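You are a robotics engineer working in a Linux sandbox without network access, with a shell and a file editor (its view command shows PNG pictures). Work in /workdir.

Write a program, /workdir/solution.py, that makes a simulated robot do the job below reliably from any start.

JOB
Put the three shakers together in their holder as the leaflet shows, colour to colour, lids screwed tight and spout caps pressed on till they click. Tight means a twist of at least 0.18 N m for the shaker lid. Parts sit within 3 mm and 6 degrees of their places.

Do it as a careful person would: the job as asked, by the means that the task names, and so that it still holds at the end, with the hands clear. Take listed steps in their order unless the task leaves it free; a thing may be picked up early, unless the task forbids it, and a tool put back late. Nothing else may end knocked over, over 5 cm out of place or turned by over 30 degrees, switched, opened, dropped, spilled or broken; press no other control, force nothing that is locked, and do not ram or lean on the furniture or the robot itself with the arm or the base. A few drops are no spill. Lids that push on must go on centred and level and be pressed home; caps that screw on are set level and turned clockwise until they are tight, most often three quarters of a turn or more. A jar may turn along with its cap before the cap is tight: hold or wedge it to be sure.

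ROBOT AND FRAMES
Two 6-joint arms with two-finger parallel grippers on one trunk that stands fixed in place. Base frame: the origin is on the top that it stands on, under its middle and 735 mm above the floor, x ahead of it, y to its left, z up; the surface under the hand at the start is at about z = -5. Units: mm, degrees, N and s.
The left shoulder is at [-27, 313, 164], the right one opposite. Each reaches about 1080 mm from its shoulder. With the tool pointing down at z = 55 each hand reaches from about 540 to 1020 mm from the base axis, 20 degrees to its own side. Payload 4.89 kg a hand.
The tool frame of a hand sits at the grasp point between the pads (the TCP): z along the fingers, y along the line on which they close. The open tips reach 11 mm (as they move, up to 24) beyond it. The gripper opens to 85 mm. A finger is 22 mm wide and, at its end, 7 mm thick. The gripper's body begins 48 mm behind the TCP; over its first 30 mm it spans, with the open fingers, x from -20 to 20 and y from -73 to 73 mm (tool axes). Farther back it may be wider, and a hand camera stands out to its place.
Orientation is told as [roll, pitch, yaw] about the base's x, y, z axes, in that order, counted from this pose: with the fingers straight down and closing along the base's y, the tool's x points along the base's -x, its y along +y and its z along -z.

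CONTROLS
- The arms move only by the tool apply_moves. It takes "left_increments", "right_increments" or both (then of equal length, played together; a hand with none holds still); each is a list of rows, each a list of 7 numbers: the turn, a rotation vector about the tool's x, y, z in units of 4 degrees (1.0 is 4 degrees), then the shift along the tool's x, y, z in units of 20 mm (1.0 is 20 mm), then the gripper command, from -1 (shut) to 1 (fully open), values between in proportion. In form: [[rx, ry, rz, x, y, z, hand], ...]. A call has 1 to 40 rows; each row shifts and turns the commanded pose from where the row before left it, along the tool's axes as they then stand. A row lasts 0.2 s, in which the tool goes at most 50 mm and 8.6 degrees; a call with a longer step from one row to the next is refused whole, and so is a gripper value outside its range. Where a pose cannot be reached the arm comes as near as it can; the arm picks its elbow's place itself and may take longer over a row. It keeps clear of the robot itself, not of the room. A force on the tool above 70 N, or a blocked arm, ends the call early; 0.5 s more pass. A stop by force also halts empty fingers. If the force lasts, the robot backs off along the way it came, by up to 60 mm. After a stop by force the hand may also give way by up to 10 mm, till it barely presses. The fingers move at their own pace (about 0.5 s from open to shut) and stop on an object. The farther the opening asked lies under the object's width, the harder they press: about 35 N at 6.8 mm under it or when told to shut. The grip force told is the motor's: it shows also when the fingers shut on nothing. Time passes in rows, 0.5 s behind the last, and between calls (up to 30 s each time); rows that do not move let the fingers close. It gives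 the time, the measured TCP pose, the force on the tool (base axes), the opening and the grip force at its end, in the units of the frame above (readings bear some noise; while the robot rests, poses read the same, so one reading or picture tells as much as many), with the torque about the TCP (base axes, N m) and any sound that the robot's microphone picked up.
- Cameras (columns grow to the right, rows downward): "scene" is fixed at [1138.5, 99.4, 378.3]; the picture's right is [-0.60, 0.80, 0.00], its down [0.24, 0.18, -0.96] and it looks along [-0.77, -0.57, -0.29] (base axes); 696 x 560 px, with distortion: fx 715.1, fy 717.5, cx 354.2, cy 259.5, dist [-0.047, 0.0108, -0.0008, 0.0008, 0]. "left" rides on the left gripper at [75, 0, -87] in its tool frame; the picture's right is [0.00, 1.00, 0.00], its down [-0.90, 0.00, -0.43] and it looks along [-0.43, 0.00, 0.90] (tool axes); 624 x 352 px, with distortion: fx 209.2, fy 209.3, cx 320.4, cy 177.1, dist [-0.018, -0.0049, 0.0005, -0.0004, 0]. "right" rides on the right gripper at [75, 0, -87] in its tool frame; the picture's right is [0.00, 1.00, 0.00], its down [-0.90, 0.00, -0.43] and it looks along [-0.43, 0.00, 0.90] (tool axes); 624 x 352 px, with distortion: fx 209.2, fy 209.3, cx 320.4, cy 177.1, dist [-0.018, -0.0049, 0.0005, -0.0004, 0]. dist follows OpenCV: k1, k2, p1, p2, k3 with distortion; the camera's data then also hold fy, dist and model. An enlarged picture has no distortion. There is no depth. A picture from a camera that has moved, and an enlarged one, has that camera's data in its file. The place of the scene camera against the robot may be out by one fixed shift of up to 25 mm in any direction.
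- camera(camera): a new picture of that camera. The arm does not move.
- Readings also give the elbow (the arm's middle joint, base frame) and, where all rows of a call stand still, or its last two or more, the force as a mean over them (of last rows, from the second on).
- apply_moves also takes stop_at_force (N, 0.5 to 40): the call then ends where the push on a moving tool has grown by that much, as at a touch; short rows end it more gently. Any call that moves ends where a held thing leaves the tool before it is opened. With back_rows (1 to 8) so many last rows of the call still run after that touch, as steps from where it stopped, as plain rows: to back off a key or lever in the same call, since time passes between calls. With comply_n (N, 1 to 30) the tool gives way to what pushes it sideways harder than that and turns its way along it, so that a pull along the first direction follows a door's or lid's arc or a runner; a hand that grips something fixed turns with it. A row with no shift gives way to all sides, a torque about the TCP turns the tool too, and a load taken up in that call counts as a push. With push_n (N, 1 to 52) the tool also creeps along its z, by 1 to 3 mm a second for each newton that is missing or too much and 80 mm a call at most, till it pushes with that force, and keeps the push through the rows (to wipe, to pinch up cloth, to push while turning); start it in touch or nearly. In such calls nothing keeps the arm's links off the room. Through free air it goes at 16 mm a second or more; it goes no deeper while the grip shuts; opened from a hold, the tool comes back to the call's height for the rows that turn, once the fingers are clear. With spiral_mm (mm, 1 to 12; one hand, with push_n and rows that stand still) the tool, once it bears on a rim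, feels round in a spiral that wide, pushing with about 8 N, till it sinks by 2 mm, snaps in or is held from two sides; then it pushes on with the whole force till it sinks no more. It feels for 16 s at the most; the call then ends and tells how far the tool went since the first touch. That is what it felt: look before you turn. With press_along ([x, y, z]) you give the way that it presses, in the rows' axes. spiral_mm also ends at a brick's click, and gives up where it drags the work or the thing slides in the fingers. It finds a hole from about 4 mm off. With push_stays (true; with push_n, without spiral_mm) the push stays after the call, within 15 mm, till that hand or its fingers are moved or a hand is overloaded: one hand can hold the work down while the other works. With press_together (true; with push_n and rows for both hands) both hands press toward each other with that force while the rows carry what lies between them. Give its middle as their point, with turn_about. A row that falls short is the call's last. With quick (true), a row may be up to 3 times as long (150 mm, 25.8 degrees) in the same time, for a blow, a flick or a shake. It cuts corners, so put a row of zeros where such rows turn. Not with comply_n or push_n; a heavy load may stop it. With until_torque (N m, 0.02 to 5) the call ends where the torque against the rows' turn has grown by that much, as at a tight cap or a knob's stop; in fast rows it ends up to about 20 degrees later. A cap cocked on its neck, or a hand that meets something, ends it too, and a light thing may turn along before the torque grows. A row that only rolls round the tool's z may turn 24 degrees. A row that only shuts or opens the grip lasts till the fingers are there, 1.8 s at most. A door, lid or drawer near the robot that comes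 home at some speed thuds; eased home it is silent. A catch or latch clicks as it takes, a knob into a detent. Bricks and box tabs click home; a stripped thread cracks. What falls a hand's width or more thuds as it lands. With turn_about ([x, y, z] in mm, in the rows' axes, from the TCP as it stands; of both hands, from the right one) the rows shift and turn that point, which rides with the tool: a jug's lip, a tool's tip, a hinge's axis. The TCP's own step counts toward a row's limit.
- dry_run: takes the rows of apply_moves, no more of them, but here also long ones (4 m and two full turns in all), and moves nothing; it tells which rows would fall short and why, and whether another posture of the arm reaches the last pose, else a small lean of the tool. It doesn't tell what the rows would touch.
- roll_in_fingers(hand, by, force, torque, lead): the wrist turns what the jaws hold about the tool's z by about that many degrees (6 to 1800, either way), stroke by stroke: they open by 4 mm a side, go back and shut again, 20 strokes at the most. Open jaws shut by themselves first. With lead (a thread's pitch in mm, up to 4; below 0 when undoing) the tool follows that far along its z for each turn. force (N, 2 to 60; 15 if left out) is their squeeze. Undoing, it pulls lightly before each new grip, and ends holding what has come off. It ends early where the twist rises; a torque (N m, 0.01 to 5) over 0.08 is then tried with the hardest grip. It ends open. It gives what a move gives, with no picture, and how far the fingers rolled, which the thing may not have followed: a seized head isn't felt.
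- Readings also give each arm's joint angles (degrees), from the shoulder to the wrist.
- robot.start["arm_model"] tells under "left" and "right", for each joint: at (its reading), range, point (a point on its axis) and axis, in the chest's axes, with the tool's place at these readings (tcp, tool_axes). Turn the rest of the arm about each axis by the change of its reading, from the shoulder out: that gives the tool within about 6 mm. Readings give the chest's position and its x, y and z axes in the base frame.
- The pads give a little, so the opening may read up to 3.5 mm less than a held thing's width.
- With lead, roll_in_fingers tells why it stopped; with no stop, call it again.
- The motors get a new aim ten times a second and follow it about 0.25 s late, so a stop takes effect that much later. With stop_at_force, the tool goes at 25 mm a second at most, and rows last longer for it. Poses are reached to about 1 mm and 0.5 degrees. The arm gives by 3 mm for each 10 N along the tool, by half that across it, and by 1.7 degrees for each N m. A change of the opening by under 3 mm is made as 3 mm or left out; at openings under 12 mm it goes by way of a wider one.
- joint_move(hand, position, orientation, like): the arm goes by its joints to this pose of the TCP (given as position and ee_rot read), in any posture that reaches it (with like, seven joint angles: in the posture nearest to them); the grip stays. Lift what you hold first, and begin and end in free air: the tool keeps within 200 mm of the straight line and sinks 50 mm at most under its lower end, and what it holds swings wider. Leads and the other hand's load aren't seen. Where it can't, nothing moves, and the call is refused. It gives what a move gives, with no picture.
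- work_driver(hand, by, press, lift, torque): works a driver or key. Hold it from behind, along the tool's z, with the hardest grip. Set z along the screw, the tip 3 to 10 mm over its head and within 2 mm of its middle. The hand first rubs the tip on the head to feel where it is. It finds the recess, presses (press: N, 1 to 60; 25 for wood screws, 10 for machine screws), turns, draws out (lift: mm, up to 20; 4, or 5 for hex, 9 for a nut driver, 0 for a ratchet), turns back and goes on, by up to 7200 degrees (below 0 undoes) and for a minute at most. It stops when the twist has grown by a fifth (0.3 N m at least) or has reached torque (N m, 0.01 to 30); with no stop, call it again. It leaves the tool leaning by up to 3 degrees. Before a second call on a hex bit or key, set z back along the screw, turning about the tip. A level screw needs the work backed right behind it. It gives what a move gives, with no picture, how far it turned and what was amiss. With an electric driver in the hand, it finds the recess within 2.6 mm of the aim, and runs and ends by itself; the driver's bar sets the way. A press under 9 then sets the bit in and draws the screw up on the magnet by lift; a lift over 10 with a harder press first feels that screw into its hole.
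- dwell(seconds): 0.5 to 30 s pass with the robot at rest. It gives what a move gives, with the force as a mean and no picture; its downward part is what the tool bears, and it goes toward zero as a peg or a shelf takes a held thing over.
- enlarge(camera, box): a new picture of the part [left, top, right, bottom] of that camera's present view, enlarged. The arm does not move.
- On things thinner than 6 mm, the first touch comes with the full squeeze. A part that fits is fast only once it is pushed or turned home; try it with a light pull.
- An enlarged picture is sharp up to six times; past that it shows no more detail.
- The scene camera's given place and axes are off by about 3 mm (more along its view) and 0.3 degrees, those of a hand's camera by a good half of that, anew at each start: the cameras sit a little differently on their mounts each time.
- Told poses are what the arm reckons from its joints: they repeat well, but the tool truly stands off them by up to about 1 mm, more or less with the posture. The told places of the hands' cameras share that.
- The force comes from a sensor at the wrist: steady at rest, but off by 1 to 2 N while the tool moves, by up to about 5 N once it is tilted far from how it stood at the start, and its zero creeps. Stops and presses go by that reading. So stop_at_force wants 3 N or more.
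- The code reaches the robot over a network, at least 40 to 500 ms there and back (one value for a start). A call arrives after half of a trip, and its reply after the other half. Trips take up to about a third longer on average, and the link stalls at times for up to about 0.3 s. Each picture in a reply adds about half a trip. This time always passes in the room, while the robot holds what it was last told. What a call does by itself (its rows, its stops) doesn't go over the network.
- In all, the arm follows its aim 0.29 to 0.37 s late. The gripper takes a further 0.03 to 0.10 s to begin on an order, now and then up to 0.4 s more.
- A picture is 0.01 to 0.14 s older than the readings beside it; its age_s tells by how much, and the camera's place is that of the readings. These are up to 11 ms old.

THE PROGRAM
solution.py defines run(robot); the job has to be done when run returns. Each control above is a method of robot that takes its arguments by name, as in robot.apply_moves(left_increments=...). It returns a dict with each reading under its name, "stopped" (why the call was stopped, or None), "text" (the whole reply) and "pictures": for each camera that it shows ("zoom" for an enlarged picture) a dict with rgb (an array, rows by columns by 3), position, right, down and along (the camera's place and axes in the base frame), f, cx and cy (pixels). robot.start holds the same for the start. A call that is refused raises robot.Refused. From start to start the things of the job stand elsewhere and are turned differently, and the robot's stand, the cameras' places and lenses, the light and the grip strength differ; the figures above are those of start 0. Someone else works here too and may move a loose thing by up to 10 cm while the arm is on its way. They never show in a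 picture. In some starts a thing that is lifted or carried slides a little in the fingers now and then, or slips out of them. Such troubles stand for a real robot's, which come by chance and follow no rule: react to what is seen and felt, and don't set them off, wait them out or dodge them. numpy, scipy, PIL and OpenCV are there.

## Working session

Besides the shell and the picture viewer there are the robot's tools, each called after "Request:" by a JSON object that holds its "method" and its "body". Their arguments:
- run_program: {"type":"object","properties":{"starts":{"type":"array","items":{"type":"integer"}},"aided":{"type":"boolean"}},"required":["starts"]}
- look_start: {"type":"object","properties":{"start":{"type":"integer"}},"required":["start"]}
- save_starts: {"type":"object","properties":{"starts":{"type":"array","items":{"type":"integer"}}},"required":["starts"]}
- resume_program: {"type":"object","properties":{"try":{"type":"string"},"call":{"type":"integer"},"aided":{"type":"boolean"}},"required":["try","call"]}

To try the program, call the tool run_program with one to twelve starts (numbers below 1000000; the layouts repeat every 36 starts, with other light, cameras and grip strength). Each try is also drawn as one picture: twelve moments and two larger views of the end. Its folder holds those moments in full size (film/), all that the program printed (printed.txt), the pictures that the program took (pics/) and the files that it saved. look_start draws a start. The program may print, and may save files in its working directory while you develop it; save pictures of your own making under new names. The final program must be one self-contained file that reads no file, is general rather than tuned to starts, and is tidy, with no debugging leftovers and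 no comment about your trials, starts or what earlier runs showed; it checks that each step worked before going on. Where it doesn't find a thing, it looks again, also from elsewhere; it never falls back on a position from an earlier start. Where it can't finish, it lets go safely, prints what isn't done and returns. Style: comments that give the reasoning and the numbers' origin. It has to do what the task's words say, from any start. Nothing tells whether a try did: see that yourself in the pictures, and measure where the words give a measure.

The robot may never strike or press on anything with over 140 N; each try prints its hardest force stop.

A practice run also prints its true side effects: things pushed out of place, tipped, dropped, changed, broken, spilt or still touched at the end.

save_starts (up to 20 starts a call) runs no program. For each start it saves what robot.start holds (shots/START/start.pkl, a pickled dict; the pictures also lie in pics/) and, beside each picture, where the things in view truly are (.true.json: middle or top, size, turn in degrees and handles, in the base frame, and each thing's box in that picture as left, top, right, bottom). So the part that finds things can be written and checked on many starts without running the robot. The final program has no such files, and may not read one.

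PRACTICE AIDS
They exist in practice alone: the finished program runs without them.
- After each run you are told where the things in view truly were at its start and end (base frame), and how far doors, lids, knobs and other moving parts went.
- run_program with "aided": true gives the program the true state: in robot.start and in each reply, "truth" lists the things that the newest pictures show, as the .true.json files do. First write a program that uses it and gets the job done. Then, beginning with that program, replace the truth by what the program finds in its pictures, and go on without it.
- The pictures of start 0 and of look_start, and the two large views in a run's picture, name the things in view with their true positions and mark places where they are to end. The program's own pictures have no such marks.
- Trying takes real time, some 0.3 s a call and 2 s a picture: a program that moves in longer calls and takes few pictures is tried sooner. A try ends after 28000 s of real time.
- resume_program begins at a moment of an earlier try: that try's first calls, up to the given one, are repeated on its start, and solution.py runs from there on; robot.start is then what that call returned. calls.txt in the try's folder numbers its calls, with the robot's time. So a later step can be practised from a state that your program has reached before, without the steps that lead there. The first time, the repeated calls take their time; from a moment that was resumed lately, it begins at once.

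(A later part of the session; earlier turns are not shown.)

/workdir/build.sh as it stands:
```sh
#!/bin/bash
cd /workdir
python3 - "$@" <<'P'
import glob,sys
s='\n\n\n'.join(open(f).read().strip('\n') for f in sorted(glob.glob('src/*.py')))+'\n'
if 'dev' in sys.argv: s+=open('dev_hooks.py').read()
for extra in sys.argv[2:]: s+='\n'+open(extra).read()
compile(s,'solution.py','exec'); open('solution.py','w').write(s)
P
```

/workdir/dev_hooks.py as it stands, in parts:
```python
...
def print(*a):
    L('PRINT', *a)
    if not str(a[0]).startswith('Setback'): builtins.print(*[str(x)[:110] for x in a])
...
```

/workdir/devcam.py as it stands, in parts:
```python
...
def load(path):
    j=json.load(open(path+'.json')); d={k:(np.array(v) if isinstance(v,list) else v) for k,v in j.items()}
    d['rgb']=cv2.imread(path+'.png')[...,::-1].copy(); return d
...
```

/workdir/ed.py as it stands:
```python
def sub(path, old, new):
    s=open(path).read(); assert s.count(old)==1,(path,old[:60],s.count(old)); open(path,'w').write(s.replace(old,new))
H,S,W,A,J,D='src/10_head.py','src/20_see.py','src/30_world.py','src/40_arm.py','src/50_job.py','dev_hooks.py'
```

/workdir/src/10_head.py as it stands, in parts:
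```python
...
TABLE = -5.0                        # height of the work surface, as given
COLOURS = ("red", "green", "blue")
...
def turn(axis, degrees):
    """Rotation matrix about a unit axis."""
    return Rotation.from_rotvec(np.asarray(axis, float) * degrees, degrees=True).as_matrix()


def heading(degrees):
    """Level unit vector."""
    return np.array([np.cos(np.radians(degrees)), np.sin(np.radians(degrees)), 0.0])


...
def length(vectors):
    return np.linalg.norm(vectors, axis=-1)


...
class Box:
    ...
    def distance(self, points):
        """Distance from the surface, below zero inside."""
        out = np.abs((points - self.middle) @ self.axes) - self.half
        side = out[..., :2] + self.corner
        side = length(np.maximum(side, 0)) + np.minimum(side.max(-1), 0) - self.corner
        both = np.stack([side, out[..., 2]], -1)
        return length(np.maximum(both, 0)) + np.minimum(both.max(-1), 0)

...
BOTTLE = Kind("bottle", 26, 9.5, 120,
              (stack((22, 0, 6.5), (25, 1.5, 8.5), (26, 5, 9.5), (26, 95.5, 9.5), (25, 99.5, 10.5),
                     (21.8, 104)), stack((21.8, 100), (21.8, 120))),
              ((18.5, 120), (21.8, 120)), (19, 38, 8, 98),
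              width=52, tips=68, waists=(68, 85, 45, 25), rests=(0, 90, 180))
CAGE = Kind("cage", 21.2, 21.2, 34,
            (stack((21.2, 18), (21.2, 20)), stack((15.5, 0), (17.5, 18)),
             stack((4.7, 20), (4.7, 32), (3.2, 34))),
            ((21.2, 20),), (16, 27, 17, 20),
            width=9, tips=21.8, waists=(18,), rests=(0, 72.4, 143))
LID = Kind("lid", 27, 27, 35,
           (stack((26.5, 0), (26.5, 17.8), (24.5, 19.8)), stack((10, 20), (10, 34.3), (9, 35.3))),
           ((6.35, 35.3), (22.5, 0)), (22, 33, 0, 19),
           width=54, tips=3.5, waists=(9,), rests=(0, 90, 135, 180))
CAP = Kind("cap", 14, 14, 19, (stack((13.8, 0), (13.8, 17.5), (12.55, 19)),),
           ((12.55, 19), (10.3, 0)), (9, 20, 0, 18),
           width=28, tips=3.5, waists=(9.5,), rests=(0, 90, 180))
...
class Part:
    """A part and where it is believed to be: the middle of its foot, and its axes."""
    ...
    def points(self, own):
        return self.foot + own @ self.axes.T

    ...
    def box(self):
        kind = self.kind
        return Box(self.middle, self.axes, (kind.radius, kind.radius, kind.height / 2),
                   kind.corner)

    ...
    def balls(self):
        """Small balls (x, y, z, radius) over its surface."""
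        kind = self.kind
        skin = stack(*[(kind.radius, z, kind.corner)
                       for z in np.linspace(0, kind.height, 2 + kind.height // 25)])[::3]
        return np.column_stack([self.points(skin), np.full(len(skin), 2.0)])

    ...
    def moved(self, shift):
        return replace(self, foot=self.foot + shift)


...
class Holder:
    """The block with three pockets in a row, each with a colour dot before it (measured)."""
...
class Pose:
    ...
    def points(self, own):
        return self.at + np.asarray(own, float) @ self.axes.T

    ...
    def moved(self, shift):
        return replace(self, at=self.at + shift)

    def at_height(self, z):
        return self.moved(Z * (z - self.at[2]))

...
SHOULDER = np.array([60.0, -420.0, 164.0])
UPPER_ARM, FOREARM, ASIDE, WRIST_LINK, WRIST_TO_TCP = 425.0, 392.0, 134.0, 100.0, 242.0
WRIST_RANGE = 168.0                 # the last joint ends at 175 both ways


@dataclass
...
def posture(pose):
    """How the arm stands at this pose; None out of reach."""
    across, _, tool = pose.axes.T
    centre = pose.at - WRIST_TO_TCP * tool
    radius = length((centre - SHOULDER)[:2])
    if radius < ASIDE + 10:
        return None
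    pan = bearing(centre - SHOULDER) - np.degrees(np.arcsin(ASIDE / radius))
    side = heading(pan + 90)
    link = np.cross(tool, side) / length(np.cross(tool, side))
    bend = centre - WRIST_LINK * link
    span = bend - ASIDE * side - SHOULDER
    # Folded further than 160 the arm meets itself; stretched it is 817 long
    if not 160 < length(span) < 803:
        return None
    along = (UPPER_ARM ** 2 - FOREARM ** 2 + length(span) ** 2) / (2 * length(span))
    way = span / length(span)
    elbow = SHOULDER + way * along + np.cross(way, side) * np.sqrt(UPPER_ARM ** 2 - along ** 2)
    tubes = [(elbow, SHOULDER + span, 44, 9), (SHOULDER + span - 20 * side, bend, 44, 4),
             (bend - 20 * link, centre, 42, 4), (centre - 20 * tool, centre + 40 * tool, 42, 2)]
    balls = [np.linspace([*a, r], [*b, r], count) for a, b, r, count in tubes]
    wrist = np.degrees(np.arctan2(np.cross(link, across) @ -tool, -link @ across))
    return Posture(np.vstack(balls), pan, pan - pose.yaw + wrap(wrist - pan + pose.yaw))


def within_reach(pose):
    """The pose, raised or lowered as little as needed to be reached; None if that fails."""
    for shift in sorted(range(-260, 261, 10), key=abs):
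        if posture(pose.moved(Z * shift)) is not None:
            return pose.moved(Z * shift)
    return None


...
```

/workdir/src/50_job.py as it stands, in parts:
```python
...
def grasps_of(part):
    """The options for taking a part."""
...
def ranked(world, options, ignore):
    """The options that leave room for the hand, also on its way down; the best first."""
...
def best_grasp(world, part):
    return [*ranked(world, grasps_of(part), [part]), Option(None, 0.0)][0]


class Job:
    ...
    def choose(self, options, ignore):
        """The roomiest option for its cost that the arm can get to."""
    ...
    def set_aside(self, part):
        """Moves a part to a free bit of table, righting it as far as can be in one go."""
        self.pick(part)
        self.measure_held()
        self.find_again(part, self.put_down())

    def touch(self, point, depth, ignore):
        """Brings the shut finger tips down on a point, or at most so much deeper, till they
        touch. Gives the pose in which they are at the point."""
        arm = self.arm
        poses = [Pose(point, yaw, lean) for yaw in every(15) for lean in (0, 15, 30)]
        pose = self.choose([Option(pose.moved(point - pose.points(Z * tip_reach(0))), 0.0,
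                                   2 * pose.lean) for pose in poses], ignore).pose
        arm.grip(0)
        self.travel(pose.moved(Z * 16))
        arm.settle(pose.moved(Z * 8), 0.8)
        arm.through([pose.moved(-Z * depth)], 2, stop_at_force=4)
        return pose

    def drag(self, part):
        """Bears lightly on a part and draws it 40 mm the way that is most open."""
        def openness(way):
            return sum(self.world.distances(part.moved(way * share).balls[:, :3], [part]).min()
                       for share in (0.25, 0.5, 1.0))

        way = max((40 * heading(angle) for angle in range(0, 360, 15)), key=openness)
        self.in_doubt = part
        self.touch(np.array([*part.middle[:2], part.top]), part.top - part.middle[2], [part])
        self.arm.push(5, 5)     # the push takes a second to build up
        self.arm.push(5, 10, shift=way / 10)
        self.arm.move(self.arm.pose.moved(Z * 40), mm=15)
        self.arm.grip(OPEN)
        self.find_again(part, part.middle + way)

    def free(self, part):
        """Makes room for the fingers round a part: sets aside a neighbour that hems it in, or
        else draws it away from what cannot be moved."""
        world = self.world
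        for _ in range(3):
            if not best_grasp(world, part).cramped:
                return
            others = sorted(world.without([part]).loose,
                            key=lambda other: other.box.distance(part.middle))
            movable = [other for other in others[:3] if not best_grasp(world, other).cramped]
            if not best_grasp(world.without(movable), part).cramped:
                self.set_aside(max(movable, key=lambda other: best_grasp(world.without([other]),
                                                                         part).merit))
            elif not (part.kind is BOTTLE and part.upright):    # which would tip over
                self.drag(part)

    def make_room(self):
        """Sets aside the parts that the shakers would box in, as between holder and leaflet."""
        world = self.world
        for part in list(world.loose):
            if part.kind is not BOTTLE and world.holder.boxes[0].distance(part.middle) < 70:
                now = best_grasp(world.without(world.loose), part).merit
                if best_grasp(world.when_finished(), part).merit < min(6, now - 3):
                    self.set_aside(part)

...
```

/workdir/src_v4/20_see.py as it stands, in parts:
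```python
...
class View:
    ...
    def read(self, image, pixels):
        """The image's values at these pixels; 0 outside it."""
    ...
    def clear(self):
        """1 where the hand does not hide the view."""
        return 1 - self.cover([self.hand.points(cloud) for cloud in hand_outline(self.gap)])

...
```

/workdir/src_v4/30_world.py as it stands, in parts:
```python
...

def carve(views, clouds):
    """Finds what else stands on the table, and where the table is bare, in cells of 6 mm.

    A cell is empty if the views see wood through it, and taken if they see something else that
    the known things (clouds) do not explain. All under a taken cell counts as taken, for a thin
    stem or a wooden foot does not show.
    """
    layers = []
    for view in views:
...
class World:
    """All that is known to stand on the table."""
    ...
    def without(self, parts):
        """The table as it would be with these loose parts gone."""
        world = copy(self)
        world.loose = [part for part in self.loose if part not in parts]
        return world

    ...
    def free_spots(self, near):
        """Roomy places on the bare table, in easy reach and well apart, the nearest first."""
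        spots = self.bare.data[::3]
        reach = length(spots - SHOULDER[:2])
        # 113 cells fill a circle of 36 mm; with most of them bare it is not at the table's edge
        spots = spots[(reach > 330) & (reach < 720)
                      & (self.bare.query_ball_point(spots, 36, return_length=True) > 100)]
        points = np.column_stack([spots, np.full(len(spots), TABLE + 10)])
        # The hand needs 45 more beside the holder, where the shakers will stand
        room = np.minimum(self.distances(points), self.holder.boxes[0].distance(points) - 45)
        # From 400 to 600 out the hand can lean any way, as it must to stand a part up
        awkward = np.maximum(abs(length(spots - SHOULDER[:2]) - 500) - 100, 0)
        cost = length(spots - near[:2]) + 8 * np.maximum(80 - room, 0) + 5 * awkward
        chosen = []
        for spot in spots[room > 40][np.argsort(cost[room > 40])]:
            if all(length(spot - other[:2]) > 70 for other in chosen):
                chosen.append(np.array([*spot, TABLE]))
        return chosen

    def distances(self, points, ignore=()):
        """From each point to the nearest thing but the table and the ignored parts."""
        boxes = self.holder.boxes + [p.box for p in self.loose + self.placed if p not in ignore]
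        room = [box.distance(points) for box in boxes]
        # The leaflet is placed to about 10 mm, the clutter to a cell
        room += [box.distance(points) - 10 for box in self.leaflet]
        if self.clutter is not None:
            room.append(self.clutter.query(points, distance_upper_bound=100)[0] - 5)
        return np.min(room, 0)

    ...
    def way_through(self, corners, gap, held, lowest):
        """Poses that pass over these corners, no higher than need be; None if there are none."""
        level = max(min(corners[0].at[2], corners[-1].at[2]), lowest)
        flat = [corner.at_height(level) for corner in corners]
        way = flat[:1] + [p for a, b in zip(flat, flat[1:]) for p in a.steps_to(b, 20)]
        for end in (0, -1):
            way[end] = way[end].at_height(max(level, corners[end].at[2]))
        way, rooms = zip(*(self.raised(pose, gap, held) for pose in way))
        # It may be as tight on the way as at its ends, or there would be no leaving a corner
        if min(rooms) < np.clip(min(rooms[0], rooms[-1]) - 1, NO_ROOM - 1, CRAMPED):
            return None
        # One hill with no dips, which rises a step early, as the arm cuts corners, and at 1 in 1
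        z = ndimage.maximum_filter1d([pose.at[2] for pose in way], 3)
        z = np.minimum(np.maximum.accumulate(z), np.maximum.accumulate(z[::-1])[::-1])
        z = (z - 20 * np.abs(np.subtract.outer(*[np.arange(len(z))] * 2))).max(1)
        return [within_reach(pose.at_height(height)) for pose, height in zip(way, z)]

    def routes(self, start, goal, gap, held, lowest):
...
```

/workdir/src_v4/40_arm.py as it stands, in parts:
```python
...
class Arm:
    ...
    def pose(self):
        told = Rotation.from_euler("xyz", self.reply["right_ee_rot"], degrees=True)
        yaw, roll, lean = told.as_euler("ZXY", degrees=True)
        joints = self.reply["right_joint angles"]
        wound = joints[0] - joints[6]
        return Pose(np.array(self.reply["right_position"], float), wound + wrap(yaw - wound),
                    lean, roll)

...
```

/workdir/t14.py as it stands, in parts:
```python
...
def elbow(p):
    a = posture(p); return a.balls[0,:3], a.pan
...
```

```bash
cd /workdir && python3 - <<'E'
from ed import *
sub(H, '''WRIST_RANGE = 168.0                 # the last joint ends at 175 both ways
''', '''WRIST_RANGE = 168.0                 # the last joint ends at 175 both ways
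REAR_WALL = -250.0                  # x of the wall behind the robot's bench (measured)
''')
sub(H, '''    tubes = [(elbow, SHOULDER + span''', '''    # Near the shoulder the elbow (radius 60) folds back toward the wall, farthest with the
    # forearm level. Higher poses count as level, for the hand has to come down from them.
    rear = elbow if elbow[2] > bend[2] else SHOULDER + span - FOREARM * heading(pan)
    if rear[0] - 60 < REAR_WALL + 10:
        return None
    tubes = [(elbow, SHOULDER + span''')
sub(H, '''    for shift in sorted(range(-260, 261, 10), key=abs):''', '''    for shift in sorted(range(-450, 261, 10), key=abs):''')
sub(W, '''        room += [box.distance(points) - 10 for box in self.leaflet]
''', '''        room += [box.distance(points) - 10 for box in self.leaflet]
        # The table ends at a wall, 475 behind the holder's dots (measured)
        room.append((points - self.holder.dot) @ self.holder.front + 475)
''')
sub(W, '''        return [within_reach(pose.at_height(height)) for pose, height in zip(way, z)]
''', '''        return [within_reach(pose.at_height(height)) or pose for pose, height in zip(way, z)]
''')
sub(W, '''        # From 400 to 600 out the hand can lean any way, as it must to stand a part up
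        awkward = np.maximum(abs(length(spots - SHOULDER[:2]) - 500) - 100, 0)
        cost = length(spots - near[:2]) + 8 * np.maximum(80 - room, 0) + 5 * awkward
''', '''        cost = length(spots - near[:2]) + 8 * np.maximum(80 - room, 0) + 5 * awkwardness(spots)
''')
sub(W, '''def carve(views, clouds):''', '''def awkwardness(points):
    """How far outside the belt, 400 to 600 from the shoulder, where the hand can lean any way."""
    return np.maximum(abs(length(points[..., :2] - SHOULDER[:2]) - 500) - 100, 0)


def carve(views, clouds):''')
sub(J, '''for lean in (0, 15, 30)]''', '''for lean in (0, 15, 30, 45)]''')
sub(J, '''        """Bears lightly on a part and draws it 40 mm the way that is most open."""
        def openness(way):
            return sum(self.world.distances(part.moved(way * share).balls[:, :3], [part]).min()
                       for share in (0.25, 0.5, 1.0))

        way = max((40 * heading(angle) for angle in range(0, 360, 15)), key=openness)
''', '''        """Bears lightly on a part and draws it 40 mm, into the open and into easy reach."""
        def merit(way):
            rooms = [self.world.distances(part.moved(way * share).balls[:, :3], [part]).min()
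                     for share in (0.25, 0.5, 1.0)]
            return np.minimum(rooms, 40).sum() - 0.7 * awkwardness(part.middle + way)

        way = max((40 * heading(angle) for angle in range(0, 360, 15)), key=merit)
''')
sub(J, '''    def free(self, part):
        """Makes room for the fingers round a part: sets aside a neighbour that hems it in, or
        else draws it away from what cannot be moved."""
        world = self.world
        for _ in range(3):
            if not best_grasp(world, part).cramped:
                return
''', '''    def can_take(self, part):
        try:
            return not self.choose(grasps_of(part), [part]).cramped
        except Setback:
            return False

    def free(self, part):
        """Makes room for the fingers round a part: sets aside a neighbour that hems it in, or
        else draws it away from what cannot be moved."""
        world = self.world
        for _ in range(3):
            if self.can_take(part):
                return
''')
sub(J, '''            if not best_grasp(world.without(movable), part).cramped:
''', '''            if best_grasp(world.without(movable), part).cramped < best_grasp(world, part).cramped:
''')
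E
grep -n "def choose" -A18 src/50_job.py | head -5
cat > t19.py <<'E'
from devview import *
T=json.load(open('truth.json'))
K={'shaker bottle':BOTTLE,'mixing cage':CAGE,'shaker lid':LID,'spout cap':CAP}
out=[]
for s,things in T.items():
    parts=[Part(K[t['name']],'red',np.array([*t['centre'][:2],TABLE]),turn(Z,t.get('turn',t.get('yaw',0)))) for t in things if t['name'] in K]
    w=World(Holder(np.array([2000,-460.,31]),0,COLOURS),None); w.loose=parts
    for p in parts:
        if length((p.foot-SHOULDER)[:2])<300:
            w.loose=[q for q in parts if q is p or q.kind is not BOTTLE or p.kind is BOTTLE]
            r=ranked(w,grasps_of(p),[p])
            out.append((s,p.kind.name,p.foot[:2].tolist(),len(r),r and (round(r[0].pose.lean),round(r[0].room))))
for o in out:
    if o[3]<20 or abs(o[4][0])>10 or o[4][1]<10: print(o)
print(len(out))
E
python3 -c "
import json;T=json.load(open('truth.json'));print(T['0'][0])"; python3 t19.py
```

```text
148:    def choose(self, options, ignore):
149-        """The roomiest option for its cost that the arm can get to."""
150-        now = self.arm.pose
151-        for option in options:
152-            option.cost += 0.008 * abs(option.pose.yaw - now.yaw)
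{'name': 'shaker bottle', 'centre': [300.0, -550.0, 55.0], 'size': [52.0, 52.0, 120.0], 'yaw': 122.0, 'tilt': 0, 'foot_top_z': [-5.0, 115.0], 'box': [-34, -33, 70, 72]}
('1', 'lid', [254.0, -441.0], 80, (18, 41))
('4', 'bottle', [193.0, -488.0], 18, (10, 53))
('5', 'bottle', [234.0, -583.0], 14, (18, 84))
('5', 'bottle', [227.0, -402.0], 10, (25, 67))
('7', 'bottle', [269.0, -367.0], 34, (18, 63))
('7', 'lid', [188.0, -577.0], 80, (18, 41))
('8', 'lid', [256.0, -445.0], 80, (18, 41))
('19', 'lid', [205.0, -449.0], 62, (25, 39))
('24', 'cage', [229.0, -411.0], 80, (18, 52))
('25', 'lid', [210.0, -363.0], 66, (25, 39))
('26', 'cap', [260.0, -444.0], 80, (18, 38))
('32', 'cage', [236.0, -480.0], 80, (18, 47))
80
```

```bash
cd /workdir && python3 - <<'E'
from ed import *
sub(J, '''            if best_grasp(world.without(movable), part).cramped < best_grasp(world, part).cramped:
''', '''            hemmed_in = best_grasp(world, part).cramped
            if hemmed_in and not best_grasp(world.without(movable), part).cramped:
''')
E
./build.sh dev; awk '$2>130 && $2<140' runs/026_start57/calls.txt
```

```text
98 131.2 s apply_moves
99 132.5 s apply_moves
100 133.7 s apply_moves
101 135.3 s apply_moves
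102 135.4 s dry_run
103 138.4 s apply_moves
104 138.5 s enlarge
105 138.7 s dry_run
```

Request:
{"method": "resume_program", "body": {"try": "runs/026_start57", "call": 101, "aided": true}}

```text
start 57: the program ran to its end; ended at 1469 s after 991 calls; force stops 0; side effects: none; picture: runs/027_start57/film.png
truly, at the start (base frame, mm): shaker bottle middle [288.0, -478.0, 55.0], turned 52.0 degrees; mixing cage middle [463.0, -397.0, 12.0], turned 63.0 degrees; shaker bottle middle [765.0, -631.0, 55.0], turned -149.0 degrees; mixing cage middle [745.0, -532.0, 12.0], turned -70.0 degrees; shaker bottle middle [308.0, -284.0, 55.0], turned -106.0 degrees; mixing cage middle [598.0, -385.0, 12.0], turned 98.0 degrees; shaker lid middle [750.0, -365.0, 13.0], turned -171.0 degrees; spout cap middle [385.0, -280.0, 5.0], turned -42.0 degrees; shaker lid middle [372.0, -378.0, 13.0], turned -36.0 degrees; spout cap middle [612.0, -245.0, 5.0], turned -123.0 degrees; shaker lid middle [818.0, -244.0, 13.0], turned -14.0 degrees; spout cap middle [273.0, -407.0, 5.0], turned -74.0 degrees; leaflet middle [447.0, -668.0, 128.0], turned 172.0 degrees
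truly, at the end (base frame, mm): shaker bottle middle [603.0, -500.0, 61.0], turned 88.0 degrees; mixing cage middle [603.0, -500.0, 120.0], turned 61.0 degrees; shaker bottle middle [515.0, -500.0, 61.0], turned -92.0 degrees; mixing cage middle [428.0, -500.0, 120.0], turned -73.0 degrees; shaker bottle middle [427.0, -500.0, 61.0], turned -92.0 degrees; mixing cage middle [516.0, -499.0, 120.0], turned 97.0 degrees; shaker lid middle [603.0, -500.0, 126.0], turned -24.0 degrees; spout cap middle [603.0, -500.0, 138.0], turned -42.0 degrees; shaker lid middle [515.0, -500.0, 126.0], turned 140.0 degrees; spout cap middle [515.0, -500.0, 138.0], turned -123.0 degrees; shaker lid middle [427.0, -500.0, 126.0], turned 146.0 degrees; spout cap middle [427.0, -500.0, 138.0], turned -95.0 degrees; leaflet middle [447.0, -668.0, 128.0], turned 172.0 degrees; whisk middle [853.0, -525.0, 59.0], turned -180.0 degrees
All three shakers are put together.
```

```bash
cd /workdir && grep -E "PRINT|DROP|^ *[0-9.]+ (set_aside|put_down|examine|drag)|TRUE|dumped|dry travel" runs/027_start57/log.txt | cut -c1-140 | head -50
```

```text
 313.9 examine bottle red [ 199. -332.   55.]
 330.8   TRUE [208.0, -356.0, 21.0] tilt 90 err 0.3 -0 cpu 1.6
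 330.8 set_aside red bottle
 330.8   dumped 31
 330.8 drag red bottle
 357.1 examine bottle red [ 197.8 -394.9   21. ]
 374.8   TRUE [202.0, -390.0, 21.0] tilt 90 err 0.7 -0 cpu 1.5
 374.8   dumped 31
 374.8 drag red bottle
 399.3 examine bottle red [ 212.9 -429.    21. ]
 415.8   TRUE [213.0, -428.0, 21.0] tilt 90 err 0.2 -0 cpu 1.5
 415.8   dumped 31
 415.8 drag red bottle
 438.2 examine bottle red [ 202.7 -389.5   21. ]
 457.0   TRUE [208.0, -410.0, 21.0] tilt 90 err 0.4 -0 cpu 1.6
 457.0   dumped 31
 457.0 PRINT Setback: the hand has no room there
 515.2 examine bottle red [ 223.1 -428.1   55. ]
 534.6   TRUE [208.0, -410.0, 21.0] tilt 90 err 0.4 -0 cpu 1.5
 616.0 set_aside red bottle
 616.0   dumped 49
 616.0 drag red bottle
 641.2 examine bottle red [ 218.1 -448.9   21. ]
 657.2   TRUE [217.0, -448.0, 21.0] tilt 90 err 0.5 -0 cpu 1.4
 657.2   dumped 49
 657.2 drag red bottle
 680.0 examine bottle red [ 206.8 -409.8   21. ]
 698.7   TRUE [238.0, -454.0, 21.0] tilt 90 err 0.8 -0 cpu 1.5
 698.7    dry travel 13  row 5, 6, 7, 8, 9, 10, 11, 12, 13 (row 5: the arm would meet the robot's body; short by 7.0 mm and 1.0 degrees; ano
 698.7    dry travel 13  row 5, 6, 7, 8, 9, 10, 11, 12, 13 (row 5: the arm would meet the robot's body; short by 7.0 mm and 1.0 degrees; ano
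 719.2 put_down
 735.4 examine bottle red [ 480.  -292.    34.8]
 752.3   TRUE [482.0, -297.0, 21.0] tilt 90 err 0.6 -0 cpu 1.4
 752.3 set_aside red bottle
 770.0 put_down
 783.7 examine bottle red [ 480.  -292.    55.1]
 800.4   TRUE [482.0, -296.0, 55.0] tilt 0 err 0.4 0 cpu 1.5
 821.4 PRINT Setback: the red bottle has slipped
 821.4 put_down
 886.0 examine bottle red [ 525.  -308.6   55. ]
 902.6   TRUE [526.0, -308.0, 55.0] tilt 0 err 0.3 0 cpu 1.3
1469.3 PRINT All three shakers are put together.
```

```bash
cd /workdir && python3 - <<'E'
from ed import *
import re
s=open(J).read()
a=s.index('    def free(self, part):'); b=s.index('    def make_room(self):')
s=s[:a]+'''    def free(self, part):
        """Makes room for the fingers round a part: sets aside a neighbour that hems it in, or
        else draws it away from what cannot be moved, once the way for that is clear."""
        world = self.world
        for _ in range(4):
            if self.can_take(part):
                return
            gaps = {other: other.box.distance(part.balls[:, :3]).min()
                    for other in world.without([part]).loose}
            movable = [other for other in sorted(gaps, key=gaps.get)[:3] if self.can_take(other)]
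            hemmed_in = best_grasp(world, part).cramped
            if hemmed_in and not best_grasp(world.without(movable), part).cramped:
                self.set_aside(max(movable, key=lambda other: best_grasp(world.without([other]),
                                                                         part).merit))
            elif movable and gaps[movable[0]] < 40:
                self.set_aside(movable[0])
            elif not (part.kind is BOTTLE and part.upright):    # which would tip over
                self.drag(part)

'''+s[b:]
open(J,'w').write(s)
E
./build.sh dev
```

```text
(no output)
```

Request:
{"method": "run_program", "body": {"starts": [112,113,115,127,133,132,120,136,109,140,116,134]}}

```text
start 112: the program ran to its end; ended at 856 s after 541 calls; force stops 0; side effects: none; picture: runs/028_start112/film.png
truly, at the start (base frame, mm): shaker bottle middle [323.0, -406.0, 55.0], turned -121.0 degrees; mixing cage middle [580.0, -322.0, 12.0], turned 84.0 degrees; shaker bottle middle [712.0, -589.0, 55.0], turned 151.0 degrees; mixing cage middle [622.0, -395.0, 12.0], turned 178.0 degrees; shaker bottle middle [193.0, -488.0, 55.0], turned -130.0 degrees; mixing cage middle [303.0, -553.0, 12.0], turned 76.0 degrees; shaker lid middle [618.0, -247.0, 13.0], turned -66.0 degrees; spout cap middle [368.0, -297.0, 5.0], turned 133.0 degrees; shaker lid middle [525.0, -417.0, 13.0], turned 173.0 degrees; spout cap middle [751.0, -357.0, 5.0], turned 141.0 degrees; shaker lid middle [642.0, -478.0, 13.0], turned 157.0 degrees; spout cap middle [291.0, -321.0, 5.0], turned 106.0 degrees; leaflet middle [394.0, -720.0, 128.0], turned -178.0 degrees
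truly, at the end (base frame, mm): shaker bottle middle [553.0, -500.0, 61.0], turned -92.0 degrees; mixing cage middle [377.0, -500.0, 120.0], turned 81.0 degrees; shaker bottle middle [465.0, -500.0, 61.0], turned 178.0 degrees; mixing cage middle [464.0, -500.0, 120.0], turned 175.0 degrees; shaker bottle middle [377.0, -500.0, 61.0], turned -92.0 degrees; mixing cage middle [553.0, -500.0, 120.0], turned 73.0 degrees; shaker lid middle [553.0, -500.0, 125.0], turned 79.0 degrees; spout cap middle [553.0, -500.0, 138.0], turned 133.0 degrees; shaker lid middle [465.0, -500.0, 126.0], turned -15.0 degrees; spout cap middle [465.0, -500.0, 138.0], turned 141.0 degrees; shaker lid middle [377.0, -500.0, 126.0], turned -30.0 degrees; spout cap middle [377.0, -500.0, 138.0], turned 106.0 degrees; leaflet middle [394.0, -720.0, 128.0], turned -178.0 degrees
All three shakers are put together.

start 113: the program ran to its end; ended at 927 s after 631 calls; force stops 0; side effects: none; picture: runs/028_start113/film.png
truly, at the start (base frame, mm): shaker bottle middle [233.0, -583.0, 55.0], turned -167.0 degrees; mixing cage middle [418.0, -278.0, 12.0], turned -35.0 degrees; shaker bottle middle [616.0, -571.0, 55.0], turned -4.0 degrees; mixing cage middle [665.0, -364.0, 12.0], turned 136.0 degrees; shaker bottle middle [227.0, -402.0, 55.0], turned -177.0 degrees; mixing cage middle [408.0, -378.0, 12.0], turned 28.0 degrees; shaker lid middle [744.0, -531.0, 13.0], turned -74.0 degrees; spout cap middle [553.0, -349.0, 5.0], turned -34.0 degrees; shaker lid middle [304.0, -320.0, 13.0], turned 131.0 degrees; spout cap middle [798.0, -409.0, 5.0], turned 9.0 degrees; shaker lid middle [646.0, -240.0, 13.0], turned 140.0 degrees; spout cap middle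 [399.0, -571.0, 5.0], turned -148.0 degrees; leaflet middle [488.0, -738.0, 128.0], turned -178.0 degrees
truly, at the end (base frame, mm): shaker bottle middle [603.0, -500.0, 61.0], turned -92.0 degrees; mixing cage middle [427.0, -500.0, 120.0], turned -40.0 degrees; shaker bottle middle [515.0, -500.0, 61.0], turned -92.0 degrees; mixing cage middle [516.0, -500.0, 120.0], turned 134.0 degrees; shaker bottle middle [427.0, -500.0, 61.0], turned -2.0 degrees; mixing cage middle [603.0, -500.0, 120.0], turned 26.0 degrees; shaker lid middle [603.0, -500.0, 125.0], turned 85.0 degrees; spout cap middle [603.0, -500.0, 138.0], turned -34.0 degrees; shaker lid middle [515.0, -500.0, 126.0], turned -56.0 degrees; spout cap middle [515.0, -500.0, 138.0], turned 8.0 degrees; shaker lid middle [427.0, -500.0, 126.0], turned -14.0 degrees; spout cap middle [427.0, -500.0, 138.0], turned -146.0 degrees; leaflet middle [488.0, -738.0, 128.0], turned -178.0 degrees
All three shakers are put together.

start 115: the program ran to its end; ended at 908 s after 611 calls; force stops 0; side effects: none; picture: runs/028_start115/film.png
truly, at the start (base frame, mm): shaker bottle middle [269.0, -367.0, 55.0], turned -93.0 degrees; mixing cage middle [545.0, -415.0, 12.0], turned 65.0 degrees; shaker bottle middle [646.0, -508.0, 55.0], turned 81.0 degrees; mixing cage middle [477.0, -349.0, 12.0], turned -80.0 degrees; shaker bottle middle [271.0, -540.0, 55.0], turned -131.0 degrees; mixing cage middle [464.0, -560.0, 12.0], turned -67.0 degrees; shaker lid middle [640.0, -400.0, 13.0], turned 15.0 degrees; spout cap middle [348.0, -313.0, 5.0], turned -158.0 degrees; shaker lid middle [188.0, -577.0, 13.0], turned -5.0 degrees; spout cap middle [437.0, -420.0, 5.0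], turned 34.0 degrees; shaker lid middle [649.0, -294.0, 13.0], turned 76.0 degrees; spout cap middle [329.0, -425.0, 5.0], turned 100.0 degrees; leaflet middle [514.0, -728.0, 128.0], turned 175.0 degrees; whisk middle [803.0, -525.0, 59.0], turned -180.0 degrees; post sleeve middle [803.0, -475.0, 60.0], turned -180.0 degrees; post sleeve middle [803.0, -425.0, 60.0], turned -180.0 degrees
truly, at the end (base frame, mm): shaker bottle middle [553.0, -499.0, 61.0], turned -92.0 degrees; mixing cage middle [466.0, -499.0, 120.0], turned 66.0 degrees; shaker bottle middle [465.0, -500.0, 61.0], turned 88.0 degrees; mixing cage middle [554.0, -499.0, 120.0], turned -82.0 degrees; shaker bottle middle [378.0, -500.0, 61.0], turned -91.0 degrees; mixing cage middle [378.0, -500.0, 120.0], turned -70.0 degrees; shaker lid middle [553.0, -499.0, 126.0], turned 161.0 degrees; spout cap middle [553.0, -499.0, 138.0], turned -158.0 degrees; shaker lid middle [465.0, -500.0, 126.0], turned 171.0 degrees; spout cap middle [465.0, -500.0, 138.0], turned 35.0 degrees; shaker lid middle [378.0, -500.0, 125.0], turned -81.0 degrees; spout cap middle [378.0, -500.0, 138.0], turned 104.0 degrees; leaflet middle [514.0, -728.0, 128.0], turned 175.0 degrees; whisk middle [803.0, -525.0, 59.0], turned -180.0 degrees
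All three shakers are put together.

start 127: the program ran to its end; ended at 1003 s after 638 calls; force stops 0; side effects: none; picture: runs/028_start127/film.png
truly, at the start (base frame, mm): shaker bottle middle [477.0, -300.0, 55.0], turned 27.0 degrees; mixing cage middle [630.0, -379.0, 12.0], turned 15.0 degrees; shaker bottle middle [711.0, -514.0, 55.0], turned 95.0 degrees; mixing cage middle [747.0, -277.0, 12.0], turned 104.0 degrees; shaker bottle middle [244.0, -561.0, 55.0], turned 99.0 degrees; mixing cage middle [376.0, -310.0, 12.0], turned -26.0 degrees; shaker lid middle [553.0, -212.0, 13.0], turned 14.0 degrees; spout cap middle [516.0, -583.0, 5.0], turned -23.0 degrees; shaker lid middle [205.0, -449.0, 13.0], turned 139.0 degrees; spout cap middle [726.0, -440.0, 5.0], turned 151.0 degrees; shaker lid middle [577.0, -310.0, 13.0], turned -179.0 degrees; spout cap middle [406.0, -418.0, 5.0], turned -82.0 degrees; leaflet middle [530.0, -743.0, 128.0], turned 172.0 degrees; whisk middle [803.0, -525.0, 59.0], turned -180.0 degrees; post sleeve middle [803.0, -475.0, 60.0], turned -180.0 degrees; post sleeve middle [803.0, -425.0, 60.0], turned -180.0 degrees
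truly, at the end (base frame, mm): shaker bottle middle [553.0, -500.0, 61.0], turned -2.0 degrees; mixing cage middle [465.0, -500.0, 120.0], turned 11.0 degrees; shaker bottle middle [465.0, -500.0, 61.0], turned 88.0 degrees; mixing cage middle [377.0, -500.0, 120.0], turned 102.0 degrees; shaker bottle middle [377.0, -500.0, 61.0], turned 88.0 degrees; mixing cage middle [553.0, -499.0, 120.0], turned -26.0 degrees; shaker lid middle [553.0, -500.0, 125.0], turned 171.0 degrees; spout cap middle [553.0, -500.0, 138.0], turned -10.0 degrees; shaker lid middle [465.0, -500.0, 125.0], turned -51.0 degrees; spout cap middle [465.0, -500.0, 138.0], turned 151.0 degrees; shaker lid middle [377.0, -500.0, 126.0], turned -20.0 degrees; spout cap middle [377.0, -500.0, 138.0], turned -83.0 degrees; leaflet middle [530.0, -743.0, 128.0], turned 172.0 degrees
All three shakers are put together.

start 133: the program ran to its end; ended at 1117 s after 615 calls; force stops 0; side effects: none; picture: runs/028_start133/film.png
truly, at the start (base frame, mm): shaker bottle middle [426.0, -190.0, 55.0], turned 0.0 degrees; mixing cage middle [536.0, -422.0, 12.0], turned -53.0 degrees; shaker bottle middle [444.0, -409.0, 55.0], turned 16.0 degrees; mixing cage middle [527.0, -236.0, 12.0], turned 60.0 degrees; shaker bottle middle [368.0, -311.0, 55.0], turned 100.0 degrees; mixing cage middle [206.0, -676.0, 12.0], turned 174.0 degrees; shaker lid middle [712.0, -214.0, 13.0], turned -122.0 degrees; spout cap middle [400.0, -566.0, 5.0], turned -74.0 degrees; shaker lid middle [210.0, -363.0, 13.0], turned 0.0 degrees; spout cap middle [638.0, -529.0, 5.0], turned 70.0 degrees; shaker lid middle [665.0, -362.0, 13.0], turned -79.0 degrees; spout cap middle [490.0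, -567.0, 5.0], turned -74.0 degrees; leaflet middle [507.0, -721.0, 128.0], turned -179.0 degrees
truly, at the end (base frame, mm): shaker bottle middle [553.0, -500.0, 61.0], turned -2.0 degrees; mixing cage middle [553.0, -500.0, 120.0], turned -146.0 degrees; shaker bottle middle [465.0, -500.0, 61.0], turned 88.0 degrees; mixing cage middle [466.0, -500.0, 120.0], turned 57.0 degrees; shaker bottle middle [378.0, -500.0, 61.0], turned 89.0 degrees; shaker lid middle [553.0, -500.0, 126.0], turned 39.0 degrees; spout cap middle [553.0, -500.0, 138.0], turned -74.0 degrees; shaker lid middle [465.0, -500.0, 126.0], turned 176.0 degrees; spout cap middle [465.0, -500.0, 138.0], turned 72.0 degrees; shaker lid middle [378.0, -500.0, 125.0], turned 64.0 degrees; spout cap middle [378.0, -500.0, 138.0], turned -75.0 degrees; leaflet middle [507.0, -721.0, 128.0], turned -179.0 degrees; whisk middle [803.0, -525.0, 59.0], turned -180.0 degrees
All three shakers are put together.

start 132: the program ran to its end; ended at 855 s after 579 calls; force stops 0; side effects: none; picture: runs/028_start132/film.png
truly, at the start (base frame, mm): shaker bottle middle [267.0, -580.0, 55.0], turned -170.0 degrees; mixing cage middle [697.0, -309.0, 12.0], turned -23.0 degrees; shaker bottle middle [598.0, -466.0, 55.0], turned 163.0 degrees; mixing cage middle [714.0, -392.0, 12.0], turned -68.0 degrees; shaker bottle middle [404.0, -425.0, 55.0], turned -17.0 degrees; mixing cage middle [229.0, -411.0, 12.0], turned 20.0 degrees; shaker lid middle [500.0, -456.0, 13.0], turned 35.0 degrees; spout cap middle [346.0, -336.0, 5.0], turned -96.0 degrees; shaker lid middle [310.0, -473.0, 13.0], turned -165.0 degrees; shaker lid middle [819.0, -668.0, 13.0], turned 119.0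 degrees; spout cap middle [797.0, -428.0, 5.0], turned -164.0 degrees; leaflet middle [513.0, -752.0, 128.0], turned -178.0 degrees
truly, at the end (base frame, mm): shaker bottle middle [603.0, -550.0, 61.0], turned -92.0 degrees; mixing cage middle [427.0, -550.0, 120.0], turned -25.0 degrees; shaker bottle middle [515.0, -550.0, 61.0], turned 178.0 degrees; mixing cage middle [515.0, -550.0, 120.0], turned -70.0 degrees; shaker bottle middle [427.0, -550.0, 61.0], turned -2.0 degrees; mixing cage middle [603.0, -550.0, 120.0], turned 17.0 degrees; shaker lid middle [603.0, -550.0, 126.0], turned 164.0 degrees; spout cap middle [603.0, -550.0, 138.0], turned -95.0 degrees; shaker lid middle [515.0, -550.0, 125.0], turned 7.0 degrees; spout cap middle [515.0, -550.0, 138.0], turned 154.0 degrees; shaker lid middle [427.0, -550.0, 126.0], turned -50.0 degrees; spout cap middle [427.0, -550.0, 138.0], turned -165.0 degrees; leaflet middle [513.0, -752.0, 128.0], turned -178.0 degrees; whisk middle [853.0, -575.0, 59.0], turned -180.0 degrees
All three shakers are put together.

start 120: the program ran to its end; ended at 833 s after 582 calls; force stops 0; side effects: none; picture: runs/028_start120/film.png
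truly, at the start (base frame, mm): shaker bottle middle [284.0, -353.0, 55.0], turned -135.0 degrees; mixing cage middle [574.0, -345.0, 12.0], turned 113.0 degrees; shaker bottle middle [647.0, -227.0, 55.0], turned 165.0 degrees; mixing cage middle [784.0, -430.0, 12.0], turned -32.0 degrees; shaker bottle middle [431.0, -256.0, 55.0], turned 50.0 degrees; mixing cage middle [277.0, -479.0, 12.0], turned -25.0 degrees; shaker lid middle [786.0, -297.0, 13.0], turned -151.0 degrees; spout cap middle [554.0, -562.0, 5.0], turned 100.0 degrees; shaker lid middle [458.0, -360.0, 13.0], turned 58.0 degrees; spout cap middle [612.0, -563.0, 5.0], turned 66.0 degrees; shaker lid middle [777.0, -548.0, 13.0], turned -75.0 degrees; spout cap middle [386.0, -461.0, 5.0], turned 47.0 degrees; leaflet middle [507.0, -713.0, 128.0], turned -178.0 degrees
truly, at the end (base frame, mm): shaker bottle middle [653.0, -500.0, 61.0], turned 179.0 degrees; mixing cage middle [653.0, -500.0, 120.0], turned 110.0 degrees; shaker bottle middle [565.0, -500.0, 61.0], turned 88.0 degrees; shaker bottle middle [477.0, -500.0, 61.0], turned 89.0 degrees; mixing cage middle [477.0, -500.0, 120.0], turned -26.0 degrees; shaker lid middle [653.0, -500.0, 125.0], turned -8.0 degrees; spout cap middle [653.0, -500.0, 138.0], turned 69.0 degrees; shaker lid middle [565.0, -500.0, 126.0], turned -127.0 degrees; spout cap middle [565.0, -500.0, 138.0], turned 36.0 degrees; shaker lid middle [477.0, -500.0, 126.0], turned 133.0 degrees; spout cap middle [477.0, -500.0, 138.0], turned 47.0 degrees; leaflet middle [507.0, -713.0, 128.0], turned -178.0 degrees
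All three shakers are put together.

start 136: the program ran to its end; ended at 888 s after 558 calls; force stops 0; side effects: none; picture: runs/028_start136/film.png
truly, at the start (base frame, mm): shaker bottle middle [347.0, -444.0, 55.0], turned 103.0 degrees; mixing cage middle [682.0, -356.0, 12.0], turned -94.0 degrees; shaker bottle middle [737.0, -560.0, 55.0], turned 154.0 degrees; mixing cage middle [525.0, -416.0, 12.0], turned 116.0 degrees; shaker bottle middle [347.0, -344.0, 55.0], turned 177.0 degrees; mixing cage middle [225.0, -512.0, 12.0], turned 81.0 degrees; shaker lid middle [777.0, -296.0, 13.0], turned -176.0 degrees; spout cap middle [572.0, -347.0, 5.0], turned 5.0 degrees; shaker lid middle [251.0, -327.0, 13.0], turned 103.0 degrees; spout cap middle [788.0, -491.0, 5.0], turned -89.0 degrees; shaker lid middle [508.0, -259.0, 13.0], turned -14.0 degrees; spout cap middle [486.0, -582.0, 5.0], turned 119.0 degrees; leaflet middle [553.0, -732.0, 128.0], turned 180.0 degrees
truly, at the end (base frame, mm): shaker bottle middle [604.0, -499.0, 61.0], turned 90.0 degrees; mixing cage middle [515.0, -499.0, 120.0], turned -97.0 degrees; shaker bottle middle [515.0, -500.0, 61.0], turned 88.0 degrees; mixing cage middle [603.0, -500.0, 120.0], turned 119.0 degrees; shaker bottle middle [427.0, -500.0, 61.0], turned 179.0 degrees; mixing cage middle [427.0, -500.0, 120.0], turned 79.0 degrees; shaker lid middle [604.0, -499.0, 126.0], turned -11.0 degrees; spout cap middle [604.0, -499.0, 138.0], turned 7.0 degrees; shaker lid middle [515.0, -500.0, 125.0], turned -84.0 degrees; spout cap middle [515.0, -500.0, 138.0], turned -88.0 degrees; shaker lid middle [427.0, -500.0, 126.0], turned 134.0 degrees; spout cap middle [427.0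, -500.0, 138.0], turned 120.0 degrees; leaflet middle [553.0, -732.0, 128.0], turned 180.0 degrees; whisk middle [853.0, -525.0, 59.0], turned -180.0 degrees
All three shakers are put together.

start 109: the program ran to its end; ended at 903 s after 598 calls; force stops 0; side effects: none; picture: runs/028_start109/film.png
truly, at the start (base frame, mm): shaker bottle middle [287.0, -595.0, 55.0], turned -37.0 degrees; mixing cage middle [525.0, -404.0, 12.0], turned 114.0 degrees; shaker bottle middle [782.0, -595.0, 55.0], turned -33.0 degrees; mixing cage middle [676.0, -354.0, 12.0], turned -164.0 degrees; shaker bottle middle [377.0, -395.0, 55.0], turned 103.0 degrees; mixing cage middle [400.0, -576.0, 12.0], turned 143.0 degrees; shaker lid middle [550.0, -229.0, 13.0], turned -59.0 degrees; spout cap middle [551.0, -565.0, 5.0], turned -144.0 degrees; shaker lid middle [255.0, -441.0, 13.0], turned -73.0 degrees; spout cap middle [461.0, -265.0, 5.0], turned 10.0 degrees; shaker lid middle [704.0, -437.0, 13.0], turned 37.0 degrees; spout cap middle [286.0, -354.0, 5.0], turned 60.0 degrees; leaflet middle [499.0, -748.0, 128.0], turned -180.0 degrees
truly, at the end (base frame, mm): shaker bottle middle [553.0, -500.0, 61.0], turned -2.0 degrees; mixing cage middle [553.0, -501.0, 120.0], turned 103.0 degrees; shaker bottle middle [465.0, -500.0, 61.0], turned -92.0 degrees; mixing cage middle [465.0, -500.0, 120.0], turned -166.0 degrees; shaker bottle middle [377.0, -500.0, 61.0], turned 89.0 degrees; mixing cage middle [377.0, -500.0, 120.0], turned 156.0 degrees; shaker lid middle [553.0, -500.0, 125.0], turned 83.0 degrees; spout cap middle [553.0, -500.0, 138.0], turned -145.0 degrees; shaker lid middle [465.0, -500.0, 126.0], turned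 103.0 degrees; spout cap middle [465.0, -500.0, 138.0], turned 11.0 degrees; shaker lid middle [377.0, -500.0, 126.0], turned -116.0 degrees; spout cap middle [377.0, -500.0, 138.0], turned 59.0 degrees; leaflet middle [499.0, -748.0, 128.0], turned -180.0 degrees
All three shakers are put together.

start 140: the program ran to its end; ended at 937 s after 689 calls; force stops 0; side effects: none; picture: runs/028_start140/film.png
truly, at the start (base frame, mm): shaker bottle middle [412.0, -395.0, 55.0], turned 70.0 degrees; mixing cage middle [422.0, -271.0, 12.0], turned -162.0 degrees; shaker bottle middle [665.0, -451.0, 55.0], turned -67.0 degrees; mixing cage middle [733.0, -585.0, 12.0], turned -176.0 degrees; shaker bottle middle [304.0, -538.0, 55.0], turned 179.0 degrees; mixing cage middle [236.0, -480.0, 12.0], turned 100.0 degrees; shaker lid middle [673.0, -344.0, 13.0], turned 14.0 degrees; spout cap middle [484.0, -434.0, 5.0], turned 179.0 degrees; shaker lid middle [282.0, -399.0, 13.0], turned 75.0 degrees; spout cap middle [707.0, -230.0, 5.0], turned -143.0 degrees; shaker lid middle [553.0, -390.0, 13.0], turned -22.0 degrees; spout cap middle [562.0, -265.0, 5.0], turned -21.0 degrees; leaflet middle [464.0, -705.0, 128.0], turned -178.0 degrees
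truly, at the end (base frame, mm): shaker bottle middle [553.0, -500.0, 61.0], turned 88.0 degrees; mixing cage middle [377.0, -500.0, 120.0], turned -165.0 degrees; shaker bottle middle [465.0, -500.0, 61.0], turned -2.0 degrees; shaker bottle middle [377.0, -500.0, 61.0], turned 178.0 degrees; shaker lid middle [553.0, -500.0, 126.0], turned 175.0 degrees; spout cap middle [553.0, -500.0, 138.0], turned 150.0 degrees; shaker lid middle [465.0, -500.0, 126.0], turned -110.0 degrees; spout cap middle [465.0, -500.0, 138.0], turned -143.0 degrees; shaker lid middle [377.0, -500.0, 125.0], turned 178.0 degrees; spout cap middle [377.0, -500.0, 138.0], turned -21.0 degrees; leaflet middle [464.0, -705.0, 128.0], turned -178.0 degrees
All three shakers are put together.

start 116: the program ran to its end; ended at 828 s after 554 calls; force stops 0; side effects: none; picture: runs/028_start116/film.png
truly, at the start (base frame, mm): shaker bottle middle [367.0, -197.0, 55.0], turned -156.0 degrees; mixing cage middle [556.0, -293.0, 12.0], turned -23.0 degrees; shaker bottle middle [620.0, -553.0, 55.0], turned 148.0 degrees; mixing cage middle [470.0, -419.0, 12.0], turned 179.0 degrees; shaker bottle middle [348.0, -370.0, 55.0], turned 85.0 degrees; mixing cage middle [273.0, -560.0, 12.0], turned 64.0 degrees; shaker lid middle [647.0, -373.0, 13.0], turned 151.0 degrees; spout cap middle [745.0, -397.0, 5.0], turned -157.0 degrees; shaker lid middle [256.0, -445.0, 13.0], turned -143.0 degrees; spout cap middle [735.0, -512.0, 5.0], turned -29.0 degrees; shaker lid middle [755.0, -693.0, 13.0], turned -83.0 degrees; spout cap middle [497.0, -596.0, 5.0], turned -46.0 degrees; leaflet middle [483.0, -748.0, 128.0], turned -178.0 degrees
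truly, at the end (base frame, mm): shaker bottle middle [553.0, -500.0, 61.0], turned -92.0 degrees; mixing cage middle [465.0, -501.0, 120.0], turned -25.0 degrees; shaker bottle middle [465.0, -500.0, 61.0], turned 178.0 degrees; mixing cage middle [376.0, -500.0, 120.0], turned 152.0 degrees; shaker bottle middle [377.0, -500.0, 61.0], turned 88.0 degrees; mixing cage middle [553.0, -501.0, 120.0], turned 62.0 degrees; shaker lid middle [553.0, -500.0, 126.0], turned -62.0 degrees; spout cap middle [553.0, -500.0, 138.0], turned -158.0 degrees; shaker lid middle [465.0, -500.0, 126.0], turned 33.0 degrees; spout cap middle [465.0, -500.0, 138.0], turned -29.0 degrees; shaker lid middle [377.0, -500.0, 126.0], turned 50.0 degrees; spout cap middle [377.0, -500.0, 138.0], turned -46.0 degrees; leaflet middle [483.0, -748.0, 128.0], turned -178.0 degrees; whisk middle [803.0, -525.0, 59.0], turned -180.0 degrees; post sleeve middle [803.0, -475.0, 60.0], turned -180.0 degrees
All three shakers are put together.

start 134: the program ran to its end; ended at 876 s after 550 calls; force stops 0; side effects: none; picture: runs/028_start134/film.png
truly, at the start (base frame, mm): shaker bottle middle [330.0, -283.0, 55.0], turned 163.0 degrees; mixing cage middle [441.0, -559.0, 12.0], turned 32.0 degrees; shaker bottle middle [526.0, -329.0, 55.0], turned -15.0 degrees; mixing cage middle [813.0, -408.0, 12.0], turned 161.0 degrees; shaker bottle middle [367.0, -453.0, 55.0], turned -69.0 degrees; mixing cage middle [633.0, -275.0, 12.0], turned 141.0 degrees; shaker lid middle [839.0, -562.0, 13.0], turned -87.0 degrees; spout cap middle [260.0, -444.0, 5.0], turned 175.0 degrees; shaker lid middle [420.0, -327.0, 13.0], turned -107.0 degrees; spout cap middle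 [712.0, -260.0, 5.0], turned 137.0 degrees; shaker lid middle [724.0, -410.0, 13.0], turned -14.0 degrees; spout cap middle [354.0, -651.0, 5.0], turned -127.0 degrees
truly, at the end (base frame, mm): shaker bottle middle [653.0, -500.0, 61.0], turned 178.0 degrees; mixing cage middle [654.0, -500.0, 120.0], turned 0.0 degrees; shaker bottle middle [565.0, -500.0, 61.0], turned -92.0 degrees; mixing cage middle [565.0, -500.0, 120.0], turned 154.0 degrees; shaker bottle middle [477.0, -500.0, 61.0], turned -92.0 degrees; mixing cage middle [478.0, -499.0, 120.0], turned 140.0 degrees; shaker lid middle [653.0, -500.0, 126.0], turned 74.0 degrees; spout cap middle [653.0, -500.0, 138.0], turned 174.0 degrees; shaker lid middle [565.0, -500.0, 125.0], turned 66.0 degrees; spout cap middle [565.0, -500.0, 138.0], turned 138.0 degrees; shaker lid middle [477.0, -500.0, 126.0], turned -166.0 degrees; spout cap middle [477.0, -500.0, 138.0], turned -126.0 degrees; leaflet middle [685.0, -717.0, 128.0], turned -176.0 degrees; whisk middle [903.0, -525.0, 59.0], turned -180.0 degrees; post sleeve middle [903.0, -475.0, 60.0], turned -180.0 degrees
All three shakers are put together.
```

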